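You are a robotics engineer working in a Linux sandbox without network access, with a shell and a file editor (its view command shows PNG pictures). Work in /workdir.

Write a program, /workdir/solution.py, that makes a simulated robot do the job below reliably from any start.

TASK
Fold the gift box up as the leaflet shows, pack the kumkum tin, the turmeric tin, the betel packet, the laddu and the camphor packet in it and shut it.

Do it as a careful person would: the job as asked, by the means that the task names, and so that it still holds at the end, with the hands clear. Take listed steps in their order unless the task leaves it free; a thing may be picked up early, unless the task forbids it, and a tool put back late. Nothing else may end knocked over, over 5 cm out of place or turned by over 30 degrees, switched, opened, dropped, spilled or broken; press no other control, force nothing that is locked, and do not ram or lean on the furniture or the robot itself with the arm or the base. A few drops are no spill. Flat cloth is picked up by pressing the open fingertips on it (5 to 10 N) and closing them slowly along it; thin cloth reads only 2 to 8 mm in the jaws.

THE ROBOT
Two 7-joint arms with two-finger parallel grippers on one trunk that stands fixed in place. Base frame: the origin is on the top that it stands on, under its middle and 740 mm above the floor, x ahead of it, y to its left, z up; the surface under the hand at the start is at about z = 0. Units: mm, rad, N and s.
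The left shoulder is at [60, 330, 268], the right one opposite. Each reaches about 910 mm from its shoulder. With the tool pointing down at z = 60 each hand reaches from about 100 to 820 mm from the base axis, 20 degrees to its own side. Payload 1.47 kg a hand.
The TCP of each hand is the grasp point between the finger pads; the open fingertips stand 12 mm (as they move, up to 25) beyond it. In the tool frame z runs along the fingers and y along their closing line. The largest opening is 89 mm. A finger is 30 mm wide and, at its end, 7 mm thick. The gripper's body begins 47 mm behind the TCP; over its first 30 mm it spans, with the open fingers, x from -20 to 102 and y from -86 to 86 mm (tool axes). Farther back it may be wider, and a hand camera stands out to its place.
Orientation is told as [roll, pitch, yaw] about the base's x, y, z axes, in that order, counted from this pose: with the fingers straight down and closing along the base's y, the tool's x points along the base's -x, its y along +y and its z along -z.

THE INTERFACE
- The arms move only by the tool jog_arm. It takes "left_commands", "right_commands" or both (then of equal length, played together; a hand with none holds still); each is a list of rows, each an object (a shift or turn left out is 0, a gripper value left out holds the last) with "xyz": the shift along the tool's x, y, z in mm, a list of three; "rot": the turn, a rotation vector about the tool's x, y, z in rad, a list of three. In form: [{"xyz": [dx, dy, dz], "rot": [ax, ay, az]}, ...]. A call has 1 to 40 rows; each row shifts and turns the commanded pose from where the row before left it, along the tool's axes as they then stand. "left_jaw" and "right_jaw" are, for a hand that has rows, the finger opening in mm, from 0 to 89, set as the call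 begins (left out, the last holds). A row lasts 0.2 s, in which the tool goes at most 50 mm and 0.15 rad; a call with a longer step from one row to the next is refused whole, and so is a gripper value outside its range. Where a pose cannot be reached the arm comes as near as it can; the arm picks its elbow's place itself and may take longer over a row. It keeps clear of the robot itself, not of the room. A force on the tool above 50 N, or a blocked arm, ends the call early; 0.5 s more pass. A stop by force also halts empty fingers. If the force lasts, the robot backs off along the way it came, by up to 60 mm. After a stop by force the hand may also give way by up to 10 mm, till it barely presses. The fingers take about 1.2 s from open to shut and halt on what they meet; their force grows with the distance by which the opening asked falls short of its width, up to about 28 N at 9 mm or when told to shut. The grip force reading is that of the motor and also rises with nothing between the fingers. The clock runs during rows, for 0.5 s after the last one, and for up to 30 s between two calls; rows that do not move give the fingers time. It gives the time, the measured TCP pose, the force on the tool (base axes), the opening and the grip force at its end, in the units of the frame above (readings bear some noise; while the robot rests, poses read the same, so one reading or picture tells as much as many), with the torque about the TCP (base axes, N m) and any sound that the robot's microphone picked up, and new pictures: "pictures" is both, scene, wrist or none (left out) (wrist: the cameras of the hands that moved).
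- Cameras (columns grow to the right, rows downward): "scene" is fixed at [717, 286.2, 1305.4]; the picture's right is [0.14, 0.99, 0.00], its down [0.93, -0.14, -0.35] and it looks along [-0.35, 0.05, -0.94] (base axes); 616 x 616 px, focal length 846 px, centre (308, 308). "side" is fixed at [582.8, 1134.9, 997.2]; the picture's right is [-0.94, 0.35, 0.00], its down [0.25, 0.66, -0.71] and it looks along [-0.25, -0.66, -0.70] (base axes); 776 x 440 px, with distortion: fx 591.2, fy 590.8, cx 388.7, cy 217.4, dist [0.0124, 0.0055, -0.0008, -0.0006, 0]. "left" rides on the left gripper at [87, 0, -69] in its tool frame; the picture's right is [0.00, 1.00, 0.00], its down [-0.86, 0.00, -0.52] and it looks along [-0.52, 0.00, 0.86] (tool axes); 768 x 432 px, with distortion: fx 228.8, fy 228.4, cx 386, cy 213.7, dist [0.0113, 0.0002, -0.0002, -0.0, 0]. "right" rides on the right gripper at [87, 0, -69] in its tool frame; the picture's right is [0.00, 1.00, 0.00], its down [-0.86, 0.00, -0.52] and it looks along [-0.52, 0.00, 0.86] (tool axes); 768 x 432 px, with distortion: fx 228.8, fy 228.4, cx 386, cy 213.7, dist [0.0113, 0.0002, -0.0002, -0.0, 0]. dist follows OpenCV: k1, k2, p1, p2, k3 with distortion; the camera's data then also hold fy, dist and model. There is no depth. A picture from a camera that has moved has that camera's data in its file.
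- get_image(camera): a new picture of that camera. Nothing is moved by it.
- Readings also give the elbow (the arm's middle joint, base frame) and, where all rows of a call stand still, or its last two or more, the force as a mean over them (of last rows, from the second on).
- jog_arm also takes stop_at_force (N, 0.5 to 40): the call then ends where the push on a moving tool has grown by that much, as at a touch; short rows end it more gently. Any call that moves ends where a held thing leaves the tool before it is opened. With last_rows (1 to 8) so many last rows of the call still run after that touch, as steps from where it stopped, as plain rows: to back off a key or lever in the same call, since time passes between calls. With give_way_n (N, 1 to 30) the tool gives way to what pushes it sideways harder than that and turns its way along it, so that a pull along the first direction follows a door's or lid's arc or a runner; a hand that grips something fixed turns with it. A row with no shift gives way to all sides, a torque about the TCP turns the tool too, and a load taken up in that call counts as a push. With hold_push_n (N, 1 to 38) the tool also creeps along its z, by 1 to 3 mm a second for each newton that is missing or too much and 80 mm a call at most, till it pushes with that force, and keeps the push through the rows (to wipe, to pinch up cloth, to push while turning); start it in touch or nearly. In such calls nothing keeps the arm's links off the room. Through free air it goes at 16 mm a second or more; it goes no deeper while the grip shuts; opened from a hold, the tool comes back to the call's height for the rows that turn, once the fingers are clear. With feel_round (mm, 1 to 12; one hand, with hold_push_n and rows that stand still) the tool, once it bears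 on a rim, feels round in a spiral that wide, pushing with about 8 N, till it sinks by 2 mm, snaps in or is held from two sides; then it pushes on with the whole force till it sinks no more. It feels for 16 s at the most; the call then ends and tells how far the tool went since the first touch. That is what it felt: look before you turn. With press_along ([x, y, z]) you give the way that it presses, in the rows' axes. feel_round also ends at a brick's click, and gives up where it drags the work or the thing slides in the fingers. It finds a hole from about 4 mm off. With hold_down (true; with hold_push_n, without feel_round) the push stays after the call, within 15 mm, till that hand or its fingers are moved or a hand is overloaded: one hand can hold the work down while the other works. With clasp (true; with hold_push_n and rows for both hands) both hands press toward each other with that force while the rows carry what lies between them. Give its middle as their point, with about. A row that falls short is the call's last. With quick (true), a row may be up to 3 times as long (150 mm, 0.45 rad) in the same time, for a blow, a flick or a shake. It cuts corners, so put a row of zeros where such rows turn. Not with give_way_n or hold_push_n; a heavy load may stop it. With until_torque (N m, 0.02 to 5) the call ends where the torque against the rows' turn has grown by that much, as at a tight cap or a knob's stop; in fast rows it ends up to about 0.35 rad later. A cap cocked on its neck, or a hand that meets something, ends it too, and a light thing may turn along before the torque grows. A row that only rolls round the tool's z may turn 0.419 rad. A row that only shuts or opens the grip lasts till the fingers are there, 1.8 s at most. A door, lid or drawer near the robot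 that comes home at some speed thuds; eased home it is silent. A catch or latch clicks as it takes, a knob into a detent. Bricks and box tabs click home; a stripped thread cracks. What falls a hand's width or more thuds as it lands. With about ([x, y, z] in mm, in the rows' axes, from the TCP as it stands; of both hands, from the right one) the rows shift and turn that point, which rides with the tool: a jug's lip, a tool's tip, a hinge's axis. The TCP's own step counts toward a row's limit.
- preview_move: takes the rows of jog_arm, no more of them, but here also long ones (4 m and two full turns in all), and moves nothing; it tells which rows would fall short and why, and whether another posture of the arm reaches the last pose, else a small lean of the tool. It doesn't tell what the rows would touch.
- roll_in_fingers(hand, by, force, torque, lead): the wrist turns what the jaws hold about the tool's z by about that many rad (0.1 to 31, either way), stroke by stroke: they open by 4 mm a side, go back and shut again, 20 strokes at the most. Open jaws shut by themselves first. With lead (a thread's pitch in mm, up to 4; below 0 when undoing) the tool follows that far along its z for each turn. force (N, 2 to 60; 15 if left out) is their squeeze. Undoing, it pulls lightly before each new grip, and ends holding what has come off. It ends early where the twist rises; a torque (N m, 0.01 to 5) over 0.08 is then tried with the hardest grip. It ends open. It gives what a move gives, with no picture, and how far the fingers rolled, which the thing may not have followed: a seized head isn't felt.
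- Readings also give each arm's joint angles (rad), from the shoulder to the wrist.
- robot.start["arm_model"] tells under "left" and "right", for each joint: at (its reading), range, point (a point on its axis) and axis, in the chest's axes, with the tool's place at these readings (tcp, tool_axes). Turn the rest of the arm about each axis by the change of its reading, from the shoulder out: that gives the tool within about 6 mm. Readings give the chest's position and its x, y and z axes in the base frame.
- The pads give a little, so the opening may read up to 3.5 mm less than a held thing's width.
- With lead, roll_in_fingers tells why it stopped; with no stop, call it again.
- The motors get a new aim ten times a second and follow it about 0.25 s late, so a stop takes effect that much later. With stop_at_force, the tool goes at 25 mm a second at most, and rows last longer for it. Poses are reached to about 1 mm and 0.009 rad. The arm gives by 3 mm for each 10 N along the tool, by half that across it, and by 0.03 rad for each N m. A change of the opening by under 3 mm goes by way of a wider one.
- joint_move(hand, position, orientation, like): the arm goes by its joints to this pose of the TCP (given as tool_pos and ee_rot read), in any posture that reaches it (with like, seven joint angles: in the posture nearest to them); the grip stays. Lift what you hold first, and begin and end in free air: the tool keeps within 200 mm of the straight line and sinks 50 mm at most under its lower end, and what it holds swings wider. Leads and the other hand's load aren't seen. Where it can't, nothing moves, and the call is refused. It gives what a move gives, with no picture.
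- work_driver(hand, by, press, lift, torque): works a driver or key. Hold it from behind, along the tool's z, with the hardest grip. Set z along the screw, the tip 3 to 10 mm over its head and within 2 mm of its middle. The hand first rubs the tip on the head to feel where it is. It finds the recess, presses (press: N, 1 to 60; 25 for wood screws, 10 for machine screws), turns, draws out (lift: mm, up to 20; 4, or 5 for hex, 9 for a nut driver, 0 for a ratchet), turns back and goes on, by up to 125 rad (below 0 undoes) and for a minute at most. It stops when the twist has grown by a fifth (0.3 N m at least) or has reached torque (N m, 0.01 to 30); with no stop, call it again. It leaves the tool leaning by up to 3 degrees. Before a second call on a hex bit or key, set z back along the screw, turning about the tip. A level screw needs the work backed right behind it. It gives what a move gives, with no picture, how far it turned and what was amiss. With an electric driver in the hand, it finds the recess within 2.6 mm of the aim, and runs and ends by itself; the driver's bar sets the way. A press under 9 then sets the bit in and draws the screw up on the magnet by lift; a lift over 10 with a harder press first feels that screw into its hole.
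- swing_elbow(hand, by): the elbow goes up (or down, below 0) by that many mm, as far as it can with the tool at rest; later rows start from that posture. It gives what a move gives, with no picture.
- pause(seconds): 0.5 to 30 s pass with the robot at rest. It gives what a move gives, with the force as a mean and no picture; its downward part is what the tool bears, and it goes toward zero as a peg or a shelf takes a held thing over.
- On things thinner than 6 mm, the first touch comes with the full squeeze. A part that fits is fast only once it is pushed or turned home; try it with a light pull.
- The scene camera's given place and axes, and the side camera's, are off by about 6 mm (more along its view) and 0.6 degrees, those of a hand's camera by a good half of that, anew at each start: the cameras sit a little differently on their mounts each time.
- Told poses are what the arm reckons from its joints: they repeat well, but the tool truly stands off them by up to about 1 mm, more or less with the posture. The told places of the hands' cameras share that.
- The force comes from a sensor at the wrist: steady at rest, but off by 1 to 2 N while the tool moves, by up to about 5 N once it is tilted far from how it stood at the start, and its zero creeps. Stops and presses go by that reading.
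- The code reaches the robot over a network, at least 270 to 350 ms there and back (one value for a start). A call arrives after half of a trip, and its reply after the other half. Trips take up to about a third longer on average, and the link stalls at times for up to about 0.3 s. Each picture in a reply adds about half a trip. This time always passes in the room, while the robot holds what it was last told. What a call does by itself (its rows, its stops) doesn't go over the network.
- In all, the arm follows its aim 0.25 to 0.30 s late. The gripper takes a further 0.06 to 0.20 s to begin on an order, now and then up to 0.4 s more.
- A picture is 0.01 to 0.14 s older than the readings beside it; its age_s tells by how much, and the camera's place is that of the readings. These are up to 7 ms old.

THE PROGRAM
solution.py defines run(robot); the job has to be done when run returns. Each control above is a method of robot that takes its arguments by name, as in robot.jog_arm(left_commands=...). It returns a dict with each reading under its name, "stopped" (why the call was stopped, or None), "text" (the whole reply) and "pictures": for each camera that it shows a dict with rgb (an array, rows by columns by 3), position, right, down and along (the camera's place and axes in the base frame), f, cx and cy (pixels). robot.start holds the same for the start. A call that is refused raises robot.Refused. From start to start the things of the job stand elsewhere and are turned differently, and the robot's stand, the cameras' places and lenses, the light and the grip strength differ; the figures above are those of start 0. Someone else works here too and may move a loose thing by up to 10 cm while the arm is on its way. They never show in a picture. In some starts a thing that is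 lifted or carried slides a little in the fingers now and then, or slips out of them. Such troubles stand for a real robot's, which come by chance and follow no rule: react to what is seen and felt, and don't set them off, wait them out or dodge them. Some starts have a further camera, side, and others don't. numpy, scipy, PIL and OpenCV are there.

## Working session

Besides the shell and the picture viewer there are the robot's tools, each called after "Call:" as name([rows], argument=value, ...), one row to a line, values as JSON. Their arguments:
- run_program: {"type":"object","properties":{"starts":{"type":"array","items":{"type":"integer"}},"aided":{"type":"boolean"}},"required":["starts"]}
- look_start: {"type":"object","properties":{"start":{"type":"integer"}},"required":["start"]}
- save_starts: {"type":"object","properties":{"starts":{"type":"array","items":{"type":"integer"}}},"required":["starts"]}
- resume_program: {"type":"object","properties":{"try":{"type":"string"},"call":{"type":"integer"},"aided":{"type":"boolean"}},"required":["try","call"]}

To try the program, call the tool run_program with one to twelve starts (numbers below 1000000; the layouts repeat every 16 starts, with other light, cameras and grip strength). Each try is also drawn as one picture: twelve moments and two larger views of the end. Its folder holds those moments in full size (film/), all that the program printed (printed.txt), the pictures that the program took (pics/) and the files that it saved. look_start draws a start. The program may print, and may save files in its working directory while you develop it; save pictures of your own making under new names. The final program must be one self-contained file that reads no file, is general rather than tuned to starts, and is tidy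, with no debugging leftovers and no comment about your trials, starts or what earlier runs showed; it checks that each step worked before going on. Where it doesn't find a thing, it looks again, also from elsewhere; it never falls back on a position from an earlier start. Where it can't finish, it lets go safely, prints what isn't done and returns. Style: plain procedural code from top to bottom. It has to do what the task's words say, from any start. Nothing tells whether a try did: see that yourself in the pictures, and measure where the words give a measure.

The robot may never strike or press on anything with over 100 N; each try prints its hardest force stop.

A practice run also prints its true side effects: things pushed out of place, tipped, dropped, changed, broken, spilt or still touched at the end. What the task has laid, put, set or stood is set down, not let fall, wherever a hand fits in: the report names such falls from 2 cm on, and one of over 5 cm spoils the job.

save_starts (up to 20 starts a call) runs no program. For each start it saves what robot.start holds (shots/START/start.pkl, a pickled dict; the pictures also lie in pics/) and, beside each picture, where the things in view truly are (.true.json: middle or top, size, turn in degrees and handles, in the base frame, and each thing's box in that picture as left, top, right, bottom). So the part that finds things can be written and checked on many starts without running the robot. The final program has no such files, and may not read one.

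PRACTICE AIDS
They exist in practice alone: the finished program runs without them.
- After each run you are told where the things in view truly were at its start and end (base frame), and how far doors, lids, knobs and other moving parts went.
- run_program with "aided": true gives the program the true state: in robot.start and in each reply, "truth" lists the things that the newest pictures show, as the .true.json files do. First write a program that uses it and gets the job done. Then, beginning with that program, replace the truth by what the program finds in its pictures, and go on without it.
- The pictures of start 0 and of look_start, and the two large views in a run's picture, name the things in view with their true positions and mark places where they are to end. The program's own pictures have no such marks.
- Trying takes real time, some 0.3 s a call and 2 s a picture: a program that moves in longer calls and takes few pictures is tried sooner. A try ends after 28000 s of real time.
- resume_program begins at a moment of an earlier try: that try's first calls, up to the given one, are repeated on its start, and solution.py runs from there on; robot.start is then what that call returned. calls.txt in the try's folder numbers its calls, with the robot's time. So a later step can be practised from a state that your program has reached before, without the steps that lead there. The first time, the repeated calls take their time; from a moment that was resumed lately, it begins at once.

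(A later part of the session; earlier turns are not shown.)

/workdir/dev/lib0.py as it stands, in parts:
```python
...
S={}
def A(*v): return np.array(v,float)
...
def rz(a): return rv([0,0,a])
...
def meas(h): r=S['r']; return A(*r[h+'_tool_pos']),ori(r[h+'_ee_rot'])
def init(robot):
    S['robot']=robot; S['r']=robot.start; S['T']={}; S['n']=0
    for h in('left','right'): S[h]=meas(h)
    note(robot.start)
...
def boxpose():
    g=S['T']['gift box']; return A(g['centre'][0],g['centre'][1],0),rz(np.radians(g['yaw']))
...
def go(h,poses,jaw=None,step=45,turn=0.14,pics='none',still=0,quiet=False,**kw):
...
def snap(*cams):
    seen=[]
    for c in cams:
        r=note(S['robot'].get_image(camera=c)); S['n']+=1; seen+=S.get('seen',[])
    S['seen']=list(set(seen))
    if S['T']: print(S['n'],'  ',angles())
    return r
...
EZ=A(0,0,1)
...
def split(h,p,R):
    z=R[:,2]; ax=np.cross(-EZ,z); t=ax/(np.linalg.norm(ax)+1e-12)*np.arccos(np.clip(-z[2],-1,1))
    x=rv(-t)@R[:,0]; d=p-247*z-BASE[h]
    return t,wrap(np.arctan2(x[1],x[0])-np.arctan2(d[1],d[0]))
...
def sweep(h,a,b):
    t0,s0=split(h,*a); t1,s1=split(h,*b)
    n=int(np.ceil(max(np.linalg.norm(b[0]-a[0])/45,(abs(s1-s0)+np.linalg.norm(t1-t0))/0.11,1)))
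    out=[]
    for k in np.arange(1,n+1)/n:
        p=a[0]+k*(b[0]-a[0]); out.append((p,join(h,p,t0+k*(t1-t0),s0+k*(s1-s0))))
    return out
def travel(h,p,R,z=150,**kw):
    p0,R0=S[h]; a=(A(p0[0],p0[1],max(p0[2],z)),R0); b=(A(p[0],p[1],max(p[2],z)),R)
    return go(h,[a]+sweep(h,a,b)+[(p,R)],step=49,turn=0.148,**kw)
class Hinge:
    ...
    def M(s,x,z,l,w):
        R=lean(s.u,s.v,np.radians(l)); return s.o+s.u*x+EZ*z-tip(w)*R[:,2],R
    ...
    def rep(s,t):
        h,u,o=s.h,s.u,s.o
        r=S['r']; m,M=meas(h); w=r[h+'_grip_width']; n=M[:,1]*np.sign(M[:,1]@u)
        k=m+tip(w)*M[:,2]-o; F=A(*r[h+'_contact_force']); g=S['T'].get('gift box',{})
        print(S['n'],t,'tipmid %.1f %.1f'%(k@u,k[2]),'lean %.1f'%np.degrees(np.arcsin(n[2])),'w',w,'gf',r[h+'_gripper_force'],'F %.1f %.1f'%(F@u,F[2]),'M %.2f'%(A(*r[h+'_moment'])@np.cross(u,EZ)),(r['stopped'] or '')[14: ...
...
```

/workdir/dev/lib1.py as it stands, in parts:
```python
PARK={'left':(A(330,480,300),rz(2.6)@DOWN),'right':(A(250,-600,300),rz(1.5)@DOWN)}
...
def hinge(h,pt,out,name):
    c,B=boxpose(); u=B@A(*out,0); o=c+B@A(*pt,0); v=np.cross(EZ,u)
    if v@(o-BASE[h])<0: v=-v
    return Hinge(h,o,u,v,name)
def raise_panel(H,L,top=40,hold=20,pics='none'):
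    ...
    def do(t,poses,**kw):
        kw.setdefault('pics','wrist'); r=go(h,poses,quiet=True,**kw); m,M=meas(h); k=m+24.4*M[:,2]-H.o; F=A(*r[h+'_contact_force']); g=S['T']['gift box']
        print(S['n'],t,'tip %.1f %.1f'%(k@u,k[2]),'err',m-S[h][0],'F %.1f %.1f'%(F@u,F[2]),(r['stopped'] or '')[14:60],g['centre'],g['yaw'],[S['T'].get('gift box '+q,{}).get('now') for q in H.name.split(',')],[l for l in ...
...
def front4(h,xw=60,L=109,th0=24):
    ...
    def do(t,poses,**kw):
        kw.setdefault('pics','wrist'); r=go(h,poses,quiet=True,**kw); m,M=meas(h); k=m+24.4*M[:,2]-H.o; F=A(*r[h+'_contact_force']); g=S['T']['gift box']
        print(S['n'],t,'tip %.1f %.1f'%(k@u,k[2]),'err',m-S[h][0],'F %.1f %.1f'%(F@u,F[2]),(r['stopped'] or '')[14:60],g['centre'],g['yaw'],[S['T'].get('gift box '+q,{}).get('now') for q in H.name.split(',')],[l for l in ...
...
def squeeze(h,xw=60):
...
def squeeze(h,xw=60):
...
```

```bash
cd /workdir; tail -5 runs/048_start6/calls.txt; cat > dev/e35.py <<'EOF'
def run(robot):
    init(robot); snap('left','right')
    c,B=boxpose(); u=B@A(0,-1,0)
    p,R=S['right']
    go('right',[(p+EZ*70,R)],jaw=0)
    S['right']=meas('right')
    H=Hinge('right',c+B@A(-50,-64,0),u,B@A(-1,0,0),'front wall,wall top,inner wall,left front ear,right front ear,left side,right side')
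    travel('right',*H.M(-3.5,64,0,0),z=100); H.rep('at')
    H.do('touch',[H.M(-3.5,45,0,0)],step=1,stop_at_force=3)
    for k in range(7):
        r=H.do('press',[(S['right'][0]-EZ*2,S['right'][1])],still=1)
        print([l for l in r['text'].split('\n') if not l.startswith(('left','right','chest','time'))], r['left_contact_force'],r['left_grip_width'])
        if r['right_contact_force'][2]>36: break
    r=go('left',[],jaw=7,still=4,pics='wrist'); H.rep('loose')
    r=go('left',[],jaw=12,still=4,pics='wrist'); H.rep('loose')
    H.do('up',[H.M(-3.5,90,0,0)])
    r=go('left',[],jaw=30,still=4,pics='wrist'); H.rep('open')
    snap('scene','right')
EOF
cat dev/lib0.py dev/lib1.py dev/e35.py > solution.py
```

```text
140 354.5 s jog_arm
141 356.6 s jog_arm
142 359.1 s jog_arm
143 359.6 s get_image
144 360.1 s get_image
```

Call:
resume_program(try="048_start6", call=142, aided=true)

```text
start 6: the program ran to its end; ended at 388 s after 18 calls; force stops 0; side effects: gift box front is still touched; gift box inner is still touched; picture: runs/049_start6/film.png
truly, at the start (base frame, mm): gift box middle [587.0, 462.0, 2.0], turned -127.0 degrees; kumkum tin middle [439.0, 122.0, 19.0], turned 19.0 degrees; gift box inside top [588.0, 461.0, 3.0], turned -127.0 degrees; turmeric tin middle [507.0, 169.0, 19.0], turned 23.0 degrees; betel packet middle [360.0, 256.0, 19.0], turned 31.0 degrees; laddu middle [435.0, 211.0, 24.0], turned 27.0 degrees; camphor packet middle [434.0, 302.0, 19.0], turned 35.0 degrees; gift box right front ear middle [439.0, 415.0, 2.0], turned to -0.0 degrees (shut 90.0, open 0.0); gift box inner wall middle [470.0, 551.0, 2.0], turned to -0.0 degrees (shut 90.0, open 0.0); gift box wall top middle [492.0, 534.0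, 2.0], turned to -0.0 degrees (shut 90.0, open 0.0); gift box front wall middle [515.0, 516.0, 2.0], turned to -0.0 degrees (shut 90.0, open 0.0); gift box right side middle [510.0, 361.0, 2.0], turned to 0.0 degrees (shut 90.0, open 0.0); gift box left front ear middle [592.0, 618.0, 2.0], turned to -0.0 degrees (shut 90.0, open 0.0); gift box leaflet middle [459.0, 803.0, 133.0], turned 36.0 degrees; purple felt board middle [435.0, 211.0, 5.0], turned 29.0 degrees; gift box right back ear middle [582.0, 307.0, 2.0], turned to 0.0 degrees (shut 90.0, open 0.0)
truly, at the end (base frame, mm): gift box middle [307.0, -76.0, 2.0], turned 163.0 degrees; kumkum tin middle [442.0, 126.0, 19.0], turned 20.0 degrees; gift box inside top [306.0, -78.0, 3.0], turned 163.0 degrees; turmeric tin middle [509.0, 174.0, 19.0], turned 24.0 degrees; betel packet middle [361.0, 259.0, 19.0], turned 32.0 degrees; laddu middle [437.0, 215.0, 24.0], turned 28.0 degrees; camphor packet middle [434.0, 306.0, 19.0], turned 36.0 degrees; gift box right front ear middle [254.0, 4.0, 28.0], turned to 89.5 degrees (shut 90.0, open 0.0); gift box inner wall middle [321.0, -29.0, 34.0], turned to 102.4 degrees (shut 90.0, open 0.0); gift box front wall middle [326.0, -14.0, 27.0], turned to 88.6 degrees (shut 90.0, open 0.0); gift box wall top middle [325.0, -16.0, 55.0], turned to 53.2 degrees (shut 90.0, open 0.0); gift box right side middle [209.0, -46.0, 27.0], turned to 87.1 degrees (shut 90.0, open 0.0); gift box left front ear middle [395.0, -39.0, 28.0], turned to 89.5 degrees (shut 90.0, open 0.0); gift box left side middle [405.0, -106.0, 27.0], turned to 87.1 degrees (shut 90.0, open 0.0); gift box right back ear middle [217.0, -115.0, 28.0], turned to 84.7 degrees (shut 90.0, open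 0.0); gift box left back ear middle [359.0, -161.0, 28.0], turned to 79.8 degrees (shut 90.0, open 0.0)
truly, parts that move: gift box right front ear turns from 90 (shut) to 0 (open) degrees: -0 at the start, -0 to 103.6 on the way, 89.5 at the end; gift box inner wall turns from 90 (shut) to 0 (open) degrees: -0 at the start, -0 to 120.8 on the way, 102.4 at the end; gift box wall top turns from 90 (shut) to 0 (open) degrees: -0 at the start, -0 to 66.8 on the way, 53.2 at the end; gift box front wall turns from 90 (shut) to 0 (open) degrees: -0 at the start, -0 to 91.9 on the way, 88.6 at the end; gift box right side turns from 90 (shut) to 0 (open) degrees: 0 at the start, 0 to 88.2 on the way, 87.1 at the end; gift box left front ear turns from 90 (shut) to 0 (open) degrees: -0 at the start, -0 to 107.2 on the way, 89.5 at the end; gift box right back ear turns from 90 (shut) to 0 (open) degrees: 0 at the start, 0 to 84.8 on the way, 84.7 at the end; gift box left side turns from 90 (shut) to 0 (open) degrees: 84.9 at the start, 83.7 to 88.2 on the way, 87.1 at the end
009 pos [367.8 -41.8  86.1] F [0.4, 0.2, -0.2] w 0.0 stop  []
4 at tipmid -6.3 61.6 lean -0.4 w 0.0 gf 20.3 F 0.3 -0.2 M -0.05  [305.0, -84.0, 2.0] 0 [90.5, 59.5, 120.0, 90.0, 90.0, 87.9, 87.9] []
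5 touch tipmid -4.8 57.4 lean -0.3 w 0.0 gf 20.5 F 1.2 0.9 M -0.06  8 (right hand): the force on the tool changed [305.0, -85.0, 2.0] 0 [90.5, 59.5, 119.9, 90.0, 90.0, 87.9, 87.9] []
6 press tipmid -5.0 57.2 lean -0.2 w 0.0 gf 20.5 F 2.1 3.3 M -0.09  [304.0, -85.0, 2.0] 0 [90.5, 59.6, 119.9, 90.0, 90.0, 87.9, 87.9] []
[] [-0.8, -0.6, -0.3] 9.4
7 press tipmid -4.0 57.1 lean -0.1 w 0.0 gf 19.7 F 0.9 7.1 M -0.06  [304.0, -85.0, 2.0] 0 [90.5, 59.7, 119.8, 90.0, 90.0, 88.0, 88.0] []
[] [-0.8, -0.7, -0.4] 9.4
8 press tipmid -3.0 56.3 lean -0.0 w 0.0 gf 20.2 F 0.8 9.8 M -0.07  [305.0, -85.0, 2.0] 0 [90.5, 59.8, 119.7, 90.0, 90.0, 88.0, 88.0] []
[] [-0.7, -0.3, -0.4] 9.4
9 press tipmid -2.6 56.1 lean -0.0 w 0.0 gf 20.2 F 0.5 12.1 M -0.03  [305.0, -85.0, 2.0] 0 [90.5, 59.9, 119.6, 90.0, 90.0, 88.0, 88.0] []
[] [-0.5, -0.5, -0.3] 9.4
10 press tipmid -2.2 56.0 lean 0.1 w 0.0 gf 20.0 F 0.6 15.8 M -0.04  [305.0, -85.0, 2.0] 0 [90.5, 60.0, 119.5, 90.0, 90.0, 88.0, 88.0] []
[] [-0.2, -0.6, -0.3] 9.4
11 press tipmid -1.1 55.7 lean 0.2 w 0.0 gf 20.7 F 0.5 18.9 M -0.12  [305.0, -85.0, 2.0] 0 [90.5, 60.2, 119.3, 90.0, 90.0, 88.0, 88.0] []
[] [-0.1, -0.5, -0.4] 9.4
12 press tipmid -0.9 55.5 lean 0.2 w 0.0 gf 20.1 F 0.3 21.0 M -0.13  [305.0, -85.0, 2.0] 0 [90.5, 60.4, 119.2, 90.0, 90.0, 88.0, 88.0] []
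[] [0.4, -0.4, -0.4] 9.4
13 left t 380.7 err [ 0.5 -0.3  0. ] rerr 0.007 pos [264.7  -9.4  31.7] F [0.6, 0.0, -0.3] w 9.4 stop  []
13 loose tipmid -0.8 55.4 lean 0.3 w 0.0 gf 20.3 F 0.4 20.7 M -0.11  [305.0, -85.0, 2.0] 0 [90.4, 61.5, 118.0, 90.0, 90.0, 88.0, 88.0] []
14 left t 382.5 err [ 0.1 -0.7  1.6] rerr 0.007 pos [264.3  -9.8  33.3] F [0.5, -0.8, -0.7] w 12.5 stop  []
14 loose tipmid -0.8 55.0 lean 0.3 w 0.0 gf 20.3 F 0.7 19.6 M -0.09  [305.0, -85.0, 2.0] 0 [90.3, 66.8, 110.5, 89.8, 89.8, 88.2, 88.2] []
15 up tipmid -5.0 89.6 lean -0.2 w 0.0 gf 20.5 F 0.4 0.0 M -0.07  [305.0, -83.0, 2.0] 0 [89.8, 63.9, 111.4, 89.6, 89.6, 88.2, 88.1] []
16 left t 386.9 err [ 0.1 -0.5  0.5] rerr 0.008 pos [264.3  -9.6  32.2] F [0.1, 1.0, 1.1] w 30.4 stop  []
16 open tipmid -4.7 89.8 lean -0.2 w 0.0 gf 20.0 F 0.5 0.1 M -0.06  [307.0, -76.0, 2.0] 0 [88.6, 53.4, 102.4, 89.5, 89.5, 87.1, 87.1] []
18    box [307.0, -76.0, 2.0] yaw 163.0 tilt 0 | fw=89 iw=102 lbe=80 lfe=90 ls=87 rbe=85 rfe=90 rs=87 wt=53
```

```bash
cd /workdir; cut -c1-260 runs/049_start6/printed.txt | grep -v '^\(left\|right\|chest\)'; ls runs/049_start6/pics | grep png | tr '\n' ' '
```

```text
2    box [305.0, -84.0, 2.0] yaw 164.0 tilt 0 | bw=0 fw=90 iw=121 lbe=80 lfe=90 ls=88 rfe=90 rs=88 wt=59
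3 right t 361.4 err [ -1.   -2.  -52.1] rerr 0.009 pos [ 329.4 -129.7   43.7] F [1.2, 1.5, 0.6] w 0.0 stop stopped in row 2 (right hand): the held thing left []
4 right t 365.7 err [-1.9 -2.2 -2.4] rerr 0.009 pos [367.8 -41.8  86.1] F [0.4, 0.2, -0.2] w 0.0 stop  []
4 at tipmid -6.3 61.6 lean -0.4 w 0.0 gf 20.3 F 0.3 -0.2 M -0.05  [305.0, -84.0, 2.0] 0 [90.5, 59.5, 120.0, 90.0, 90.0, 87.9, 87.9] []
5 touch tipmid -4.8 57.4 lean -0.3 w 0.0 gf 20.5 F 1.2 0.9 M -0.06  8 (right hand): the force on the tool changed [305.0, -85.0, 2.0] 0 [90.5, 59.5, 119.9, 90.0, 90.0, 87.9, 87.9] []
6 press tipmid -5.0 57.2 lean -0.2 w 0.0 gf 20.5 F 2.1 3.3 M -0.09  [304.0, -85.0, 2.0] 0 [90.5, 59.6, 119.9, 90.0, 90.0, 87.9, 87.9] []
[] [-0.8, -0.6, -0.3] 9.4
7 press tipmid -4.0 57.1 lean -0.1 w 0.0 gf 19.7 F 0.9 7.1 M -0.06  [304.0, -85.0, 2.0] 0 [90.5, 59.7, 119.8, 90.0, 90.0, 88.0, 88.0] []
[] [-0.8, -0.7, -0.4] 9.4
8 press tipmid -3.0 56.3 lean -0.0 w 0.0 gf 20.2 F 0.8 9.8 M -0.07  [305.0, -85.0, 2.0] 0 [90.5, 59.8, 119.7, 90.0, 90.0, 88.0, 88.0] []
[] [-0.7, -0.3, -0.4] 9.4
9 press tipmid -2.6 56.1 lean -0.0 w 0.0 gf 20.2 F 0.5 12.1 M -0.03  [305.0, -85.0, 2.0] 0 [90.5, 59.9, 119.6, 90.0, 90.0, 88.0, 88.0] []
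[] [-0.5, -0.5, -0.3] 9.4
10 press tipmid -2.2 56.0 lean 0.1 w 0.0 gf 20.0 F 0.6 15.8 M -0.04  [305.0, -85.0, 2.0] 0 [90.5, 60.0, 119.5, 90.0, 90.0, 88.0, 88.0] []
[] [-0.2, -0.6, -0.3] 9.4
11 press tipmid -1.1 55.7 lean 0.2 w 0.0 gf 20.7 F 0.5 18.9 M -0.12  [305.0, -85.0, 2.0] 0 [90.5, 60.2, 119.3, 90.0, 90.0, 88.0, 88.0] []
[] [-0.1, -0.5, -0.4] 9.4
12 press tipmid -0.9 55.5 lean 0.2 w 0.0 gf 20.1 F 0.3 21.0 M -0.13  [305.0, -85.0, 2.0] 0 [90.5, 60.4, 119.2, 90.0, 90.0, 88.0, 88.0] []
[] [0.4, -0.4, -0.4] 9.4
13 left t 380.7 err [ 0.5 -0.3  0. ] rerr 0.007 pos [264.7  -9.4  31.7] F [0.6, 0.0, -0.3] w 9.4 stop  []
13 loose tipmid -0.8 55.4 lean 0.3 w 0.0 gf 20.3 F 0.4 20.7 M -0.11  [305.0, -85.0, 2.0] 0 [90.4, 61.5, 118.0, 90.0, 90.0, 88.0, 88.0] []
14 left t 382.5 err [ 0.1 -0.7  1.6] rerr 0.007 pos [264.3  -9.8  33.3] F [0.5, -0.8, -0.7] w 12.5 stop  []
14 loose tipmid -0.8 55.0 lean 0.3 w 0.0 gf 20.3 F 0.7 19.6 M -0.09  [305.0, -85.0, 2.0] 0 [90.3, 66.8, 110.5, 89.8, 89.8, 88.2, 88.2] []
15 up tipmid -5.0 89.6 lean -0.2 w 0.0 gf 20.5 F 0.4 0.0 M -0.07  [305.0, -83.0, 2.0] 0 [89.8, 63.9, 111.4, 89.6, 89.6, 88.2, 88.1] []
16 left t 386.9 err [ 0.1 -0.5  0.5] rerr 0.008 pos [264.3  -9.6  32.2] F [0.1, 1.0, 1.1] w 30.4 stop  []
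16 open tipmid -4.7 89.8 lean -0.2 w 0.0 gf 20.0 F 0.5 0.1 M -0.06  [307.0, -76.0, 2.0] 0 [88.6, 53.4, 102.4, 89.5, 89.5, 87.1, 87.1] []
18    box [307.0, -76.0, 2.0] yaw 163.0 tilt 0 | fw=89 iw=102 lbe=80 lfe=90 ls=87 rbe=85 rfe=90 rs=87 wt=53
186_left.png 188_left.png 189_right.png 192_right.png 193_right.png 194_right.png 195_right.png 196_right.png 197_right.png 198_right.png 199_right.png 201_left.png 202_left.png 203_right.png 204_left.png 205_scene.png 206_right.png 
```

```bash
cd /workdir; cat > dev/e34.py <<'EOF'
def run(robot):
    init(robot); snap('right')
    do,K=front4('left',60)
    do('in',[K(x,z,l,-1) for x,z,l in ((-27,54,0),(-24,46,0),(-22,36,3),(-20,27,6),(-17,21,9),(-12,22,12))],step=6)
    do('off',[K(-35,30),K(-40,125)],step=20)
    H,O=squeeze('left')
    print(S['r']['text'])
    H.do('open',[O(8,8,26)],jaw=26,still=3)
    snap('scene','right')
EOF
cat dev/lib0.py dev/lib1.py dev/e34.py > solution.py
```

```text
(no output)
```

Call:
resume_program(try="037_start6", call=123, aided=true)

```text
start 6: the program ran to its end; ended at 362 s after 21 calls; force stops 0; side effects: gift box is still touched; picture: runs/050_start6/film.png
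truly, at the start (base frame, mm): gift box middle [587.0, 462.0, 2.0], turned -127.0 degrees; kumkum tin middle [439.0, 122.0, 19.0], turned 19.0 degrees; gift box inside top [588.0, 461.0, 3.0], turned -127.0 degrees; turmeric tin middle [507.0, 169.0, 19.0], turned 23.0 degrees; betel packet middle [360.0, 256.0, 19.0], turned 31.0 degrees; laddu middle [435.0, 211.0, 24.0], turned 27.0 degrees; camphor packet middle [434.0, 302.0, 19.0], turned 35.0 degrees; gift box right front ear middle [439.0, 415.0, 2.0], turned to -0.0 degrees (shut 90.0, open 0.0); gift box inner wall middle [470.0, 551.0, 2.0], turned to -0.0 degrees (shut 90.0, open 0.0); gift box wall top middle [492.0, 534.0, 2.0], turned to -0.0 degrees (shut 90.0, open 0.0); gift box front wall middle [515.0, 516.0, 2.0], turned to -0.0 degrees (shut 90.0, open 0.0); gift box right side middle [510.0, 361.0, 2.0], turned to 0.0 degrees (shut 90.0, open 0.0); gift box left front ear middle [592.0, 618.0, 2.0], turned to -0.0 degrees (shut 90.0, open 0.0); gift box leaflet middle [459.0, 803.0, 133.0], turned 36.0 degrees; purple felt board middle [435.0, 211.0, 5.0], turned 29.0 degrees; gift box right back ear middle [582.0, 307.0, 2.0], turned to 0.0 degrees (shut 90.0, open 0.0)
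truly, at the end (base frame, mm): gift box middle [305.0, -85.0, 1.0], turned 165.0 degrees; kumkum tin middle [442.0, 126.0, 19.0], turned 20.0 degrees; gift box inside top [304.0, -87.0, 3.0], turned 165.0 degrees; turmeric tin middle [509.0, 174.0, 19.0], turned 24.0 degrees; betel packet middle [361.0, 259.0, 19.0], turned 32.0 degrees; laddu middle [437.0, 215.0, 24.0], turned 28.0 degrees; camphor packet middle [434.0, 306.0, 19.0], turned 36.0 degrees; gift box right front ear middle [251.0, -7.0, 28.0], turned to 89.6 degrees (shut 90.0, open 0.0); gift box left back ear middle [359.0, -168.0, 27.0], turned to 79.9 degrees (shut 90.0, open 0.0); gift box inner wall middle [319.0, -31.0, 30.0], turned to 105.0 degrees (shut 90.0, open 0.0); gift box front wall middle [322.0, -23.0, 27.0], turned to 89.5 degrees (shut 90.0, open 0.0); gift box wall top middle [321.0, -26.0, 54.0], turned to 70.1 degrees (shut 90.0, open 0.0); gift box back wall middle [281.0, -172.0, 2.0], turned to 0.2 degrees (shut 90.0, open 0.0); gift box right side middle [206.0, -59.0, 27.0], turned to 88.9 degrees (shut 90.0, open 0.0); gift box left side middle [403.0, -112.0, 27.0], turned to 88.9 degrees (shut 90.0, open 0.0); gift box left front ear middle [391.0, -45.0, 28.0], turned to 89.6 degrees (shut 90.0, open 0.0)
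truly, parts that move: gift box right front ear turns from 90 (shut) to 0 (open) degrees: -0 at the start, -0 to 103.7 on the way, 89.6 at the end; gift box inner wall turns from 90 (shut) to 0 (open) degrees: -0 at the start, -0 to 105.1 on the way, 105 at the end; gift box wall top turns from 90 (shut) to 0 (open) degrees: -0 at the start, -0 to 97.4 on the way, 70.1 at the end; gift box front wall turns from 90 (shut) to 0 (open) degrees: -0 at the start, -0 to 91.9 on the way, 89.5 at the end; gift box right side turns from 90 (shut) to 0 (open) degrees: 0 at the start, 0 to 90.1 on the way, 88.9 at the end; gift box left front ear turns from 90 (shut) to 0 (open) degrees: -0 at the start, -0 to 107.2 on the way, 89.6 at the end; gift box right back ear turns from 90 (shut) to 0 (open) degrees: 0 at the start, 0 to 84.8 on the way, 84.7 at the end; gift box left side turns from 90 (shut) to 0 (open) degrees: 84.9 at the start, 83.8 to 90.1 on the way, 88.9 at the end
ise tipmid -37.6 39.8 lean 0.3 w 80.0 gf 1.8 F 3.1 0.7 M -0.02  [304.0, -86.0, 1.0] 0 [88.6, 51.0, 24.8, 86.2, 91.9, 84.5, 84.1] []
10 lean tipmid -30.6 63.1 lean -34.9 w 80.3 gf 1.4 F 2.9 0.5 M 0.07  [304.0, -86.0, 1.0] 0 [87.7, 50.3, 24.8, 90.1, 90.5, 84.6, 84.1] []
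11 w44 tipmid -16.4 53.7 lean -34.9 w 44.5 gf 0.6 F 1.6 0.8 M 0.04  [304.0, -86.0, 1.0] 0 [88.3, 51.4, 24.8, 90.9, 91.3, 84.7, 84.3] []
12 a0 tipmid -18.8 48.7 lean -19.6 w 44.5 gf 0.7 F 2.5 0.7 M -0.01  [304.0, -86.0, 1.0] 0 [88.0, 63.8, 29.1, 92.5, 93.0, 85.1, 84.8] []
13 a20 tipmid -16.9 39.2 lean -14.2 w 44.5 gf 0.6 F 0.4 1.9 M -0.09  [304.0, -86.0, 1.0] 0 [87.0, 73.3, 36.7, 90.7, 90.7, 86.8, 86.7] []
14 a40 tipmid -12.6 31.1 lean -4.2 w 44.9 gf 1.6 F -2.8 2.1 M -0.15  [304.0, -86.0, 1.0] 0 [87.0, 79.3, 49.0, 89.3, 89.3, 87.9, 87.9] []
15 a55 tipmid -6.6 25.3 lean -0.1 w 44.9 gf 2.5 F -3.5 1.2 M -0.15  [304.0, -86.0, 1.0] 0 [87.6, 87.4, 54.1, 89.4, 89.4, 89.3, 89.3] []
16 w26 tipmid -9.3 22.1 lean 0.2 w 26.9 gf 1.1 F -3.6 0.8 M -0.17  [304.0, -86.0, 1.0] 0 [88.3, 88.8, 63.6, 89.5, 89.5, 89.4, 89.4] []
17 low tipmid -10.6 9.9 lean 0.3 w 26.9 gf 2.0 F -0.6 3.4 M -0.12  [304.0, -86.0, 1.0] 0 [88.8, 96.8, 61.3, 89.5, 89.5, 90.0, 90.0] []
18 shut tipmid -6.5 9.4 lean -0.7 w 19.5 gf 21.3 F -1.2 6.9 M -0.42  [305.0, -85.0, 1.0] 0 [88.8, 80.9, 86.0, 89.5, 89.5, 89.8, 89.8] []
time_s: 358.1
left_tool_pos: [261.3, -15.0, 34.6]
left_ee_rot: [-0.012, -0.002, -0.265]
left_contact_force: [-1.3, -0.9, 6.9]
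left_mean force: [-1.52, -2.81, 4.84]
left_moment: [-0.33, 0.41, -0.09]
left_grip_width: 19.5
left_gripper_force: 21.3
left_joint angles: [-0.075, 0.333, 1.056, 2.489, -0.564, 0.545, -1.958]
left_elbow: [183.0, 293.1, 535.9]
right_tool_pos: [330.1, -128.8, 25.7]
right_ee_rot: [0.0, -0.005, 1.309]
right_contact_force: [-4.2, -0.4, 28.2]
right_mean force: [-4.2, -0.58, 28.32]
right_still pressing with: 28
right_moment: [-0.04, 0.51, -0.15]
right_grip_width: 46.8
right_gripper_force: 7.7
right_joint angles: [0.426, 0.021, 0.211, 2.733, -0.003, 0.382, 2.473]
right_elbow: [108.0, -296.1, 560.0]
left joints allow a turn about the tool's z of: [1.396, -5.411]
chest position: [-0.1, 0.0, 267.9]
chest axes: [[1.0, 0.0, 0.0003], [0.0, 1.0, -0.0001], [-0.0003, 0.0001, 1.0]]
19 open tipmid -4.6 7.0 lean 0.1 w 26.5 gf 0.1 F -0.2 -0.3 M 0.01  [305.0, -85.0, 1.0] 0 [89.5, 70.1, 105.1, 89.6, 89.6, 88.9, 88.9] []
21    box [305.0, -85.0, 1.0] yaw 165.0 tilt 0 | bw=0 fw=90 iw=105 lbe=80 lfe=90 ls=89 rfe=90 rs=89 wt=70
```

```bash
cd /workdir; tail -7 runs/050_start6/calls.txt; cat > dev/e36.py <<'EOF'
def run(robot):
    init(robot); snap('left','right')
    h='left'; xw=60
    c,B=boxpose(); u=B@A(0,-1,0); H=Hinge(h,c+B@A(xw,-64,0),u,B@A(np.sign(xw),0,0),'front wall,wall top,inner wall,left front ear,right front ear,left side,right side')
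    def O(x,z,w,l=0): a=np.radians(l); return H.M(x-w/2*np.cos(a),z-w/2*np.sin(a),l,w)
    def txt(): print([l for l in S['r']['text'].split('\n') if not l.startswith(('left_','right_','chest','time'))])
    H.do('shut',[O(1.5,8,12)],jaw=0,still=3,step=4); txt()
    for k in range(3): H.do('wait',[],still=4); txt()
    H.do('drag',[O(1.5,4,12)],still=3,step=2); txt()
    H.do('open',[O(8,8,26)],jaw=26,still=3); txt()
    H.do('up',[O(8,90,26)]); txt()
    snap('scene','right')
EOF
cat dev/lib0.py dev/lib1.py dev/e36.py > solution.py
```

```text
138 352.0 s jog_arm
139 353.6 s jog_arm
140 355.6 s jog_arm
141 358.1 s jog_arm
142 361.0 s jog_arm
143 361.5 s get_image
144 361.9 s get_image
```

Call:
resume_program(try="050_start6", call=140, aided=true)

```text
start 6: the program ran to its end; ended at 371 s after 11 calls; force stops 0; side effects: gift box is still touched; picture: runs/051_start6/film.png
truly, at the start (base frame, mm): gift box middle [587.0, 462.0, 2.0], turned -127.0 degrees; kumkum tin middle [439.0, 122.0, 19.0], turned 19.0 degrees; gift box inside top [588.0, 461.0, 3.0], turned -127.0 degrees; turmeric tin middle [507.0, 169.0, 19.0], turned 23.0 degrees; betel packet middle [360.0, 256.0, 19.0], turned 31.0 degrees; laddu middle [435.0, 211.0, 24.0], turned 27.0 degrees; camphor packet middle [434.0, 302.0, 19.0], turned 35.0 degrees; gift box right front ear middle [439.0, 415.0, 2.0], turned to -0.0 degrees (shut 90.0, open 0.0); gift box inner wall middle [470.0, 551.0, 2.0], turned to -0.0 degrees (shut 90.0, open 0.0); gift box wall top middle [492.0, 534.0, 2.0], turned to -0.0 degrees (shut 90.0, open 0.0); gift box front wall middle [515.0, 516.0, 2.0], turned to -0.0 degrees (shut 90.0, open 0.0); gift box right side middle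 [510.0, 361.0, 2.0], turned to 0.0 degrees (shut 90.0, open 0.0); gift box left front ear middle [592.0, 618.0, 2.0], turned to -0.0 degrees (shut 90.0, open 0.0); gift box leaflet middle [459.0, 803.0, 133.0], turned 36.0 degrees; purple felt board middle [435.0, 211.0, 5.0], turned 29.0 degrees; gift box right back ear middle [582.0, 307.0, 2.0], turned to 0.0 degrees (shut 90.0, open 0.0)
truly, at the end (base frame, mm): gift box middle [305.0, -86.0, 1.0], turned 165.0 degrees; kumkum tin middle [442.0, 126.0, 19.0], turned 20.0 degrees; gift box inside top [304.0, -87.0, 3.0], turned 165.0 degrees; turmeric tin middle [509.0, 174.0, 19.0], turned 24.0 degrees; betel packet middle [361.0, 259.0, 19.0], turned 32.0 degrees; laddu middle [437.0, 215.0, 24.0], turned 28.0 degrees; camphor packet middle [434.0, 306.0, 19.0], turned 36.0 degrees; gift box left back ear middle [359.0, -168.0, 27.0], turned to 79.8 degrees (shut 90.0, open 0.0); gift box back wall middle [282.0, -172.0, 2.0], turned to 0.2 degrees (shut 90.0, open 0.0); gift box left side middle [403.0, -112.0, 27.0], turned to 89.0 degrees (shut 90.0, open 0.0); gift box wall top middle [321.0, -27.0, 53.0], turned to 77.1 degrees (shut 90.0, open 0.0); gift box right front ear middle [250.0, -8.0, 28.0], turned to 89.6 degrees (shut 90.0, open 0.0); gift box inner wall middle [320.0, -30.0, 29.0], turned to 101.9 degrees (shut 90.0, open 0.0); gift box left front ear middle [391.0, -45.0, 28.0], turned to 89.6 degrees (shut 90.0, open 0.0); gift box front wall middle [321.0, -23.0, 27.0], turned to 89.6 degrees (shut 90.0, open 0.0); gift box right back ear middle [218.0, -128.0, 27.0], turned to 84.7 degrees (shut 90.0, open 0.0)
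truly, parts that move: gift box right front ear turns from 90 (shut) to 0 (open) degrees: -0 at the start, -0 to 103.7 on the way, 89.6 at the end; gift box inner wall turns from 90 (shut) to 0 (open) degrees: -0 at the start, -0 to 108.3 on the way, 101.9 at the end; gift box wall top turns from 90 (shut) to 0 (open) degrees: -0 at the start, -0 to 97.4 on the way, 77.1 at the end; gift box front wall turns from 90 (shut) to 0 (open) degrees: -0 at the start, -0 to 91.9 on the way, 89.6 at the end; gift box right side turns from 90 (shut) to 0 (open) degrees: 0 at the start, 0 to 90.1 on the way, 89 at the end; gift box left front ear turns from 90 (shut) to 0 (open) degrees: -0 at the start, -0 to 107.2 on the way, 89.6 at the end; gift box right back ear turns from 90 (shut) to 0 (open) degrees: 0 at the start, 0 to 84.8 on the way, 84.7 at the end; gift box left side turns from 90 (shut) to 0 (open) degrees: 84.9 at the start, 83.8 to 90.1 on the way, 89 at the end
2    box [304.0, -86.0, 1.0] yaw 165.0 tilt 0 | bw=0 fw=89 iw=61 lbe=80 lfe=90 ls=90 rfe=90 rs=90 wt=97
3 shut tipmid -7.0 9.4 lean -1.1 w 19.5 gf 27.4 F -1.5 8.1 M -0.52  [305.0, -85.0, 1.0] 0 [88.8, 81.5, 85.2, 89.5, 89.5, 89.8, 89.8] []
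["left joints allow a turn about the tool's z of: [1.396, -5.411]"]
4 wait tipmid -4.1 9.2 lean -0.5 w 13.7 gf 27.3 F 2.3 8.4 M -0.19  [305.0, -85.0, 1.0] 0 [89.5, 70.4, 104.2, 89.6, 89.6, 89.7, 89.7] []
["left joints allow a turn about the tool's z of: [1.396, -5.411]"]
5 wait tipmid -2.2 9.1 lean 0.2 w 9.4 gf 28.5 F 5.6 11.5 M 0.07  [305.0, -85.0, 1.0] 0 [90.0, 71.9, 108.3, 89.6, 89.6, 89.4, 89.4] []
["left joints allow a turn about the tool's z of: [1.396, -5.411]"]
6 wait tipmid -2.2 9.0 lean 0.2 w 9.4 gf 28.2 F 5.0 10.6 M 0.08  [305.0, -85.0, 1.0] 0 [90.0, 72.9, 107.3, 89.6, 89.6, 89.4, 89.4] []
["left joints allow a turn about the tool's z of: [1.396, -5.411]"]
7 drag tipmid -2.3 8.8 lean 0.3 w 9.4 gf 27.7 F 7.2 19.2 M 0.08  [305.0, -86.0, 1.0] 0 [90.0, 74.5, 105.8, 89.6, 89.6, 89.4, 89.4] []
["left joints allow a turn about the tool's z of: [1.396, -5.411]"]
8 open tipmid -4.5 6.6 lean -0.4 w 26.5 gf 0.0 F 0.8 -0.1 M -0.13  [305.0, -86.0, 1.0] 0 [89.6, 76.8, 102.2, 89.6, 89.6, 89.0, 89.1] []
["left joints allow a turn about the tool's z of: [1.396, -5.411]"]
9 up tipmid -3.9 88.4 lean -0.4 w 26.5 gf 0.1 F 0.3 0.0 M -0.05  [305.0, -86.0, 1.0] 0 [89.6, 77.0, 102.0, 89.6, 89.6, 89.0, 89.0] []
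["left joints allow a turn about the tool's z of: [1.396, -1.745]"]
11    box [305.0, -86.0, 1.0] yaw 165.0 tilt 0 | bw=0 fw=90 iw=102 lbe=80 lfe=90 ls=89 rbe=85 rfe=90 wt=77
```

```bash
cd /workdir; tail -4 runs/051_start6/calls.txt; cat > dev/e37.py <<'EOF'
def run(robot):
    init(robot); snap('left','right')
    def txt(): print([l for l in S['r']['text'].split('\n') if not l.startswith(('left_','right_','chest','time','left joints'))])
    p,R=S['right']
    go('right',[(p+EZ*130,R)]); txt()
    S['right']=meas('right'); travel('right',*PARK['right'],z=200)
    h='left'; xw=0
    c,B=boxpose(); u=B@A(0,-1,0); H=Hinge(h,c+B@A(xw,-64,0),u,B@A(1,0,0),'front wall,wall top,inner wall,left front ear,right front ear,left side,right side')
    go(h,[H.M(-6,75,0,0)],jaw=0,still=4)
    H.do('touch',[H.M(-6,45,0,0)],step=1,stop_at_force=3); txt()
    for k in range(7):
        r=H.do('press',[(S[h][0]-EZ*3,S[h][1])],still=3); txt()
        if r[h+'_contact_force'][2]>36: break
    H.do('up',[H.M(-6,100,0,0)]); txt()
    snap('scene')
EOF
cat dev/lib0.py dev/lib1.py dev/e37.py > solution.py
```

```text
148 367.6 s jog_arm
149 369.3 s jog_arm
150 369.8 s get_image
151 370.3 s get_image
```

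Call:
resume_program(try="051_start6", call=149, aided=true)

```text
start 6: the program ran to its end; ended at 397 s after 14 calls; force stops 0; side effects: none; picture: runs/052_start6/film.png
truly, at the start (base frame, mm): gift box middle [587.0, 462.0, 2.0], turned -127.0 degrees; kumkum tin middle [439.0, 122.0, 19.0], turned 19.0 degrees; gift box inside top [588.0, 461.0, 3.0], turned -127.0 degrees; turmeric tin middle [507.0, 169.0, 19.0], turned 23.0 degrees; betel packet middle [360.0, 256.0, 19.0], turned 31.0 degrees; laddu middle [435.0, 211.0, 24.0], turned 27.0 degrees; camphor packet middle [434.0, 302.0, 19.0], turned 35.0 degrees; gift box right front ear middle [439.0, 415.0, 2.0], turned to -0.0 degrees (shut 90.0, open 0.0); gift box inner wall middle [470.0, 551.0, 2.0], turned to -0.0 degrees (shut 90.0, open 0.0); gift box wall top middle [492.0, 534.0, 2.0], turned to -0.0 degrees (shut 90.0, open 0.0); gift box front wall middle [515.0, 516.0, 2.0], turned to -0.0 degrees (shut 90.0, open 0.0); gift box right side middle [510.0, 361.0, 2.0], turned to 0.0 degrees (shut 90.0, open 0.0); gift box left front ear middle [592.0, 618.0, 2.0], turned to -0.0 degrees (shut 90.0, open 0.0); gift box leaflet middle [459.0, 803.0, 133.0], turned 36.0 degrees; purple felt board middle [435.0, 211.0, 5.0], turned 29.0 degrees; gift box right back ear middle [582.0, 307.0, 2.0], turned to 0.0 degrees (shut 90.0, open 0.0)
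truly, at the end (base frame, mm): gift box middle [306.0, -86.0, 2.0], turned 165.0 degrees; kumkum tin middle [442.0, 126.0, 19.0], turned 20.0 degrees; gift box inside top [305.0, -88.0, 3.0], turned 165.0 degrees; turmeric tin middle [509.0, 174.0, 19.0], turned 24.0 degrees; betel packet middle [361.0, 259.0, 19.0], turned 32.0 degrees; laddu middle [437.0, 215.0, 24.0], turned 28.0 degrees; camphor packet middle [434.0, 306.0, 19.0], turned 36.0 degrees; gift box wall top middle [321.0, -27.0, 52.0], turned to 93.9 degrees (shut 90.0, open 0.0); gift box inner wall middle [320.0, -31.0, 27.0], turned to 85.3 degrees (shut 90.0, open 0.0); gift box front wall middle [322.0, -24.0, 27.0], turned to 89.5 degrees (shut 90.0, open 0.0); gift box right front ear middle [251.0, -8.0, 27.0], turned to 89.6 degrees (shut 90.0, open 0.0); gift box right side middle [207.0, -60.0, 27.0], turned to 89.7 degrees (shut 90.0, open 0.0); gift box left side middle [404.0, -112.0, 27.0], turned to 89.8 degrees (shut 90.0, open 0.0); gift box right back ear middle [219.0, -128.0, 27.0], turned to 84.7 degrees (shut 90.0, open 0.0); gift box left back ear middle [360.0, -168.0, 27.0], turned to 79.8 degrees (shut 90.0, open 0.0); gift box back wall middle [282.0, -173.0, 2.0], turned to -0.1 degrees (shut 90.0, open 0.0)
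truly, parts that move: gift box right front ear turns from 90 (shut) to 0 (open) degrees: -0 at the start, -0 to 90.2 on the way, 89.6 at the end; gift box inner wall turns from 90 (shut) to 0 (open) degrees: -0 at the start, -0 to 108.3 on the way, 85.3 at the end; gift box wall top turns from 90 (shut) to 0 (open) degrees: -0 at the start, -0 to 96.8 on the way, 93.9 at the end; gift box front wall turns from 90 (shut) to 0 (open) degrees: -0 at the start, -0 to 90.6 on the way, 89.5 at the end; gift box right side turns from 90 (shut) to 0 (open) degrees: 0 at the start, 0 to 90 on the way, 89.7 at the end; gift box left front ear turns from 90 (shut) to 0 (open) degrees: -0 at the start, -0 to -0 on the way, -0 at the end; gift box right back ear turns from 90 (shut) to 0 (open) degrees: 0 at the start, 0 to 84.7 on the way, 84.7 at the end; gift box left back ear turns from 90 (shut) to 0 (open) degrees: 79.9 at the start, 79.8 to 79.9 on the way, 79.8 at the end
2    box [305.0, -86.0, 1.0] yaw 165.0 tilt 0 | bw=0 fw=90 iw=102 lbe=80 ls=89 rbe=85 rfe=90 rs=89 wt=77
3 right t 371.7 err [  -1.7   -3.1 -107.1] rerr 0.007 pos [ 328.2 -132.    48.8] F [0.4, -0.1, 0.0] w 44.1 stop stopped in row 3 (right hand): the held thing left []
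["right joints allow a turn about the tool's z of: [0.524, -5.585]", 'stopped in row 3 (right hand): the held thing left the tool; the commanded pose is now the measured one']
4 right t 377.0 err [ 0.2 -0.7  0.4] rerr 0.004 pos [ 250.2 -600.7  300.4] F [0.5, 0.1, 0.1] w 44.1 stop  []
5 left t 379.1 err [-0.4 -0.   0.5] rerr 0.000 pos [319.6 -30.  100. ] F [0.0, 0.7, -0.3] w 0.0 stop  []
6 touch tipmid -6.4 55.3 lean 0.0 w 0.0 gf 20.8 F 0.0 0.1 M -0.01  22 (left hand): the force on the tool changed [305.0, -86.0, 2.0] 0 [89.5, 79.6, 99.5, None, 89.6, 88.9, 89.0] []
["stopped in row 22 (left hand): the force on the tool changed by as much as was asked; the commanded pose now lies on the row's line, as far along as the tool got"]
7 press tipmid -7.2 54.7 lean 0.0 w 0.0 gf 21.1 F 1.4 5.3 M -0.02  [305.0, -86.0, 2.0] 0 [90.0, 81.0, 98.1, None, 89.6, 88.8, 88.9] ['heard: click, click']
['heard: click, click']
8 press tipmid -7.7 54.4 lean 0.0 w 0.0 gf 21.1 F 2.0 12.3 M 0.03  [305.0, -86.0, 2.0] 0 [90.5, 81.2, 97.9, None, 90.0, 88.9, 88.9] []
[]
9 press tipmid -8.0 53.9 lean 0.1 w 0.0 gf 20.7 F 4.5 18.9 M 0.12  [305.0, -86.0, 2.0] 0 [90.5, 86.3, 92.9, None, 90.0, 89.1, 89.1] []
[]
10 press tipmid -8.2 53.4 lean 0.1 w 0.0 gf 21.4 F 5.8 25.4 M 0.12  [305.0, -86.0, 2.0] 0 [90.5, 89.8, 89.3, None, 90.1, 89.2, 89.2] []
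[]
11 press tipmid -8.4 52.8 lean 0.3 w 0.0 gf 21.5 F 7.8 32.8 M 0.19  [305.0, -86.0, 2.0] 0 [90.6, 92.8, 86.3, None, 90.1, 89.6, 89.6] []
[]
12 press tipmid -8.6 52.6 lean 0.4 w 0.0 gf 21.3 F 10.1 39.2 M 0.24  [306.0, -87.0, 2.0] 0 [90.6, 93.9, 85.3, None, 90.2, 89.8, 89.7] []
[]
13 up tipmid -5.9 99.4 lean 0.0 w 0.0 gf 21.6 F 0.2 0.0 M -0.04  [306.0, -86.0, 2.0] 0 [89.5, 93.9, 85.3, None, 89.6, 89.8, 89.7] []
[]
14    box [306.0, -86.0, 2.0] yaw 165.0 tilt 0 | bw=-0 fw=90 iw=85 lbe=80 ls=90 rbe=85 rfe=90 rs=90 wt=94
```

```bash
cd /workdir; ls runs/052_start6/pics | tail -4; tail -3 runs/052_start6/calls.txt
```

```text
209_left.json
209_left.png
210_scene.json
210_scene.png
161 395.3 s jog_arm
162 396.6 s jog_arm
163 397.1 s get_image
```

View /workdir/runs/052_start6/film.png

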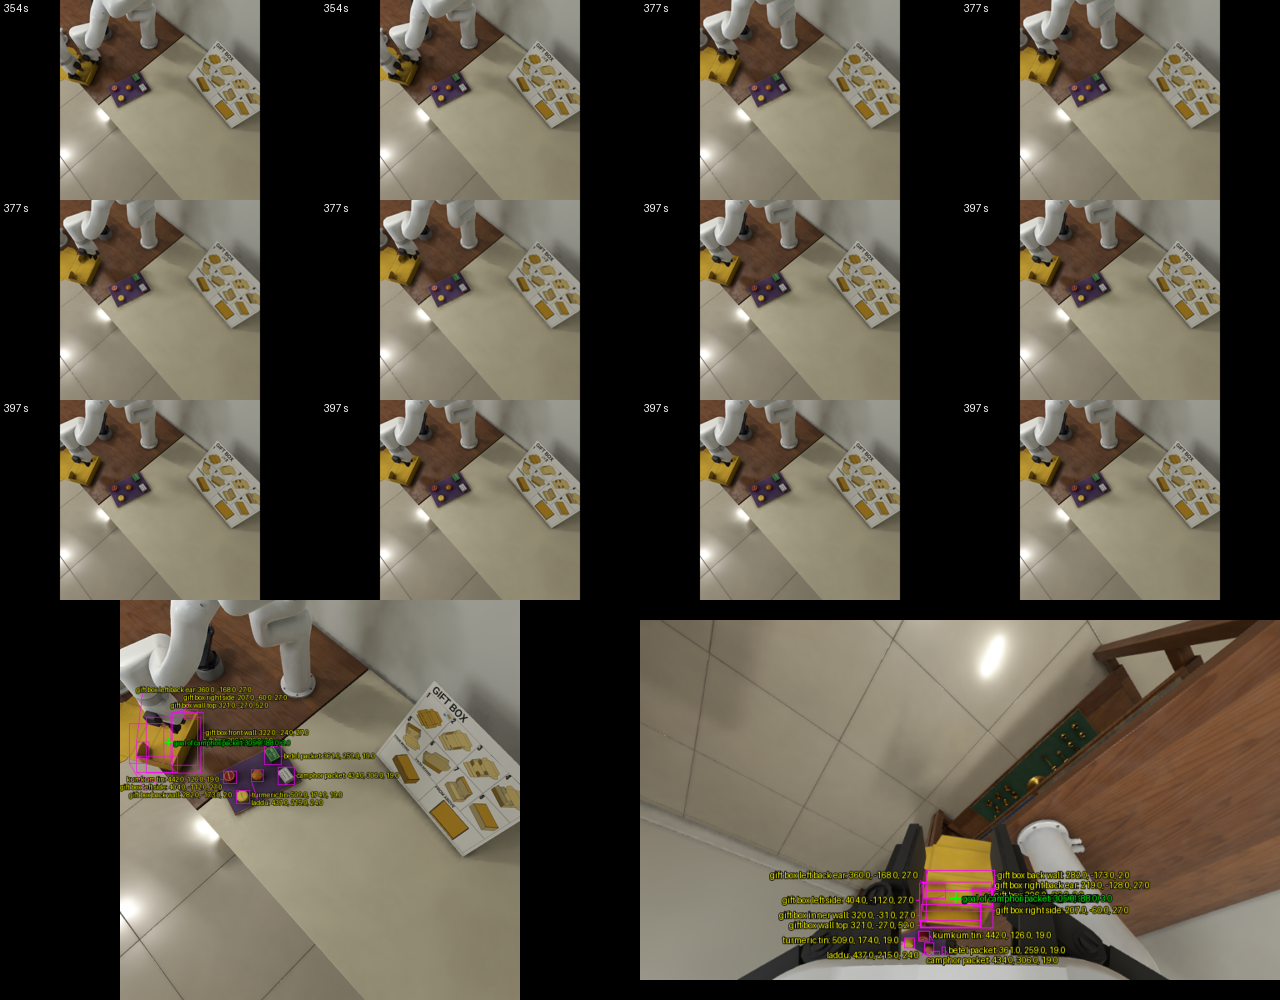

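```bash
cd /workdir; cat >> dev/lib1.py <<'EOF'
def move(h,c2,yaw2):
    c,B=boxpose(); B2=rz(np.radians(yaw2)); best=None
    for sv in (1,-1):
        H=Hinge(h,c+B@A(0,-60.5,0),B@A(0,-1,0),B@A(sv,0,0),'front wall'); G=Hinge(h,c2+B2@A(0,-60.5,0),B2@A(0,-1,0),B2@A(sv,0,0),'front wall')
        a=split(h,*H.M(0,20,0,3))[1]; b=split(h,*G.M(0,20,0,3))[1]
        worst=max(abs(a),abs(b))+10*(abs(a-b)>np.pi)
        if best is None or worst<best[0]: best=(worst,H,G)
    _,H,G=best
    travel(h,*H.M(0,20,0,10),jaw=40,quiet=True,z=120)
    H.do('pinch',[],jaw=0,still=2,pics='none')
    H.do('move',[H.M(0,23,0,10)]+sweep(h,H.M(0,23,0,10),G.M(0,23,0,10))+[G.M(0,20,0,10)],step=25,turn=0.1,pics='none')
    G.do('open',[],jaw=40,still=1,pics='none')
    G.do('up',[G.M(0,110,0,3)])
EOF
cat > dev/e38.py <<'EOF'
def run(robot):
    init(robot); snap('left')
    move('left',A(235,60,0),180)
    travel('left',*PARK['left'],z=200); snap('scene')
    raise_panel(hinge('right',(-97,190),(-1,0),'left lid wing,lid,back wall'),43,top=55,hold=5)
    raise_panel(hinge('right',(97,190),(1,0),'right lid wing,lid,back wall'),43,top=55,hold=5)
    raise_panel(hinge('right',(0,233),(0,1),'lid flap,lid,back wall'),42,top=20,hold=5)
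    snap('scene')
EOF
cat dev/lib0.py dev/lib1.py dev/e38.py > solution.py
```

```text
(no output)
```

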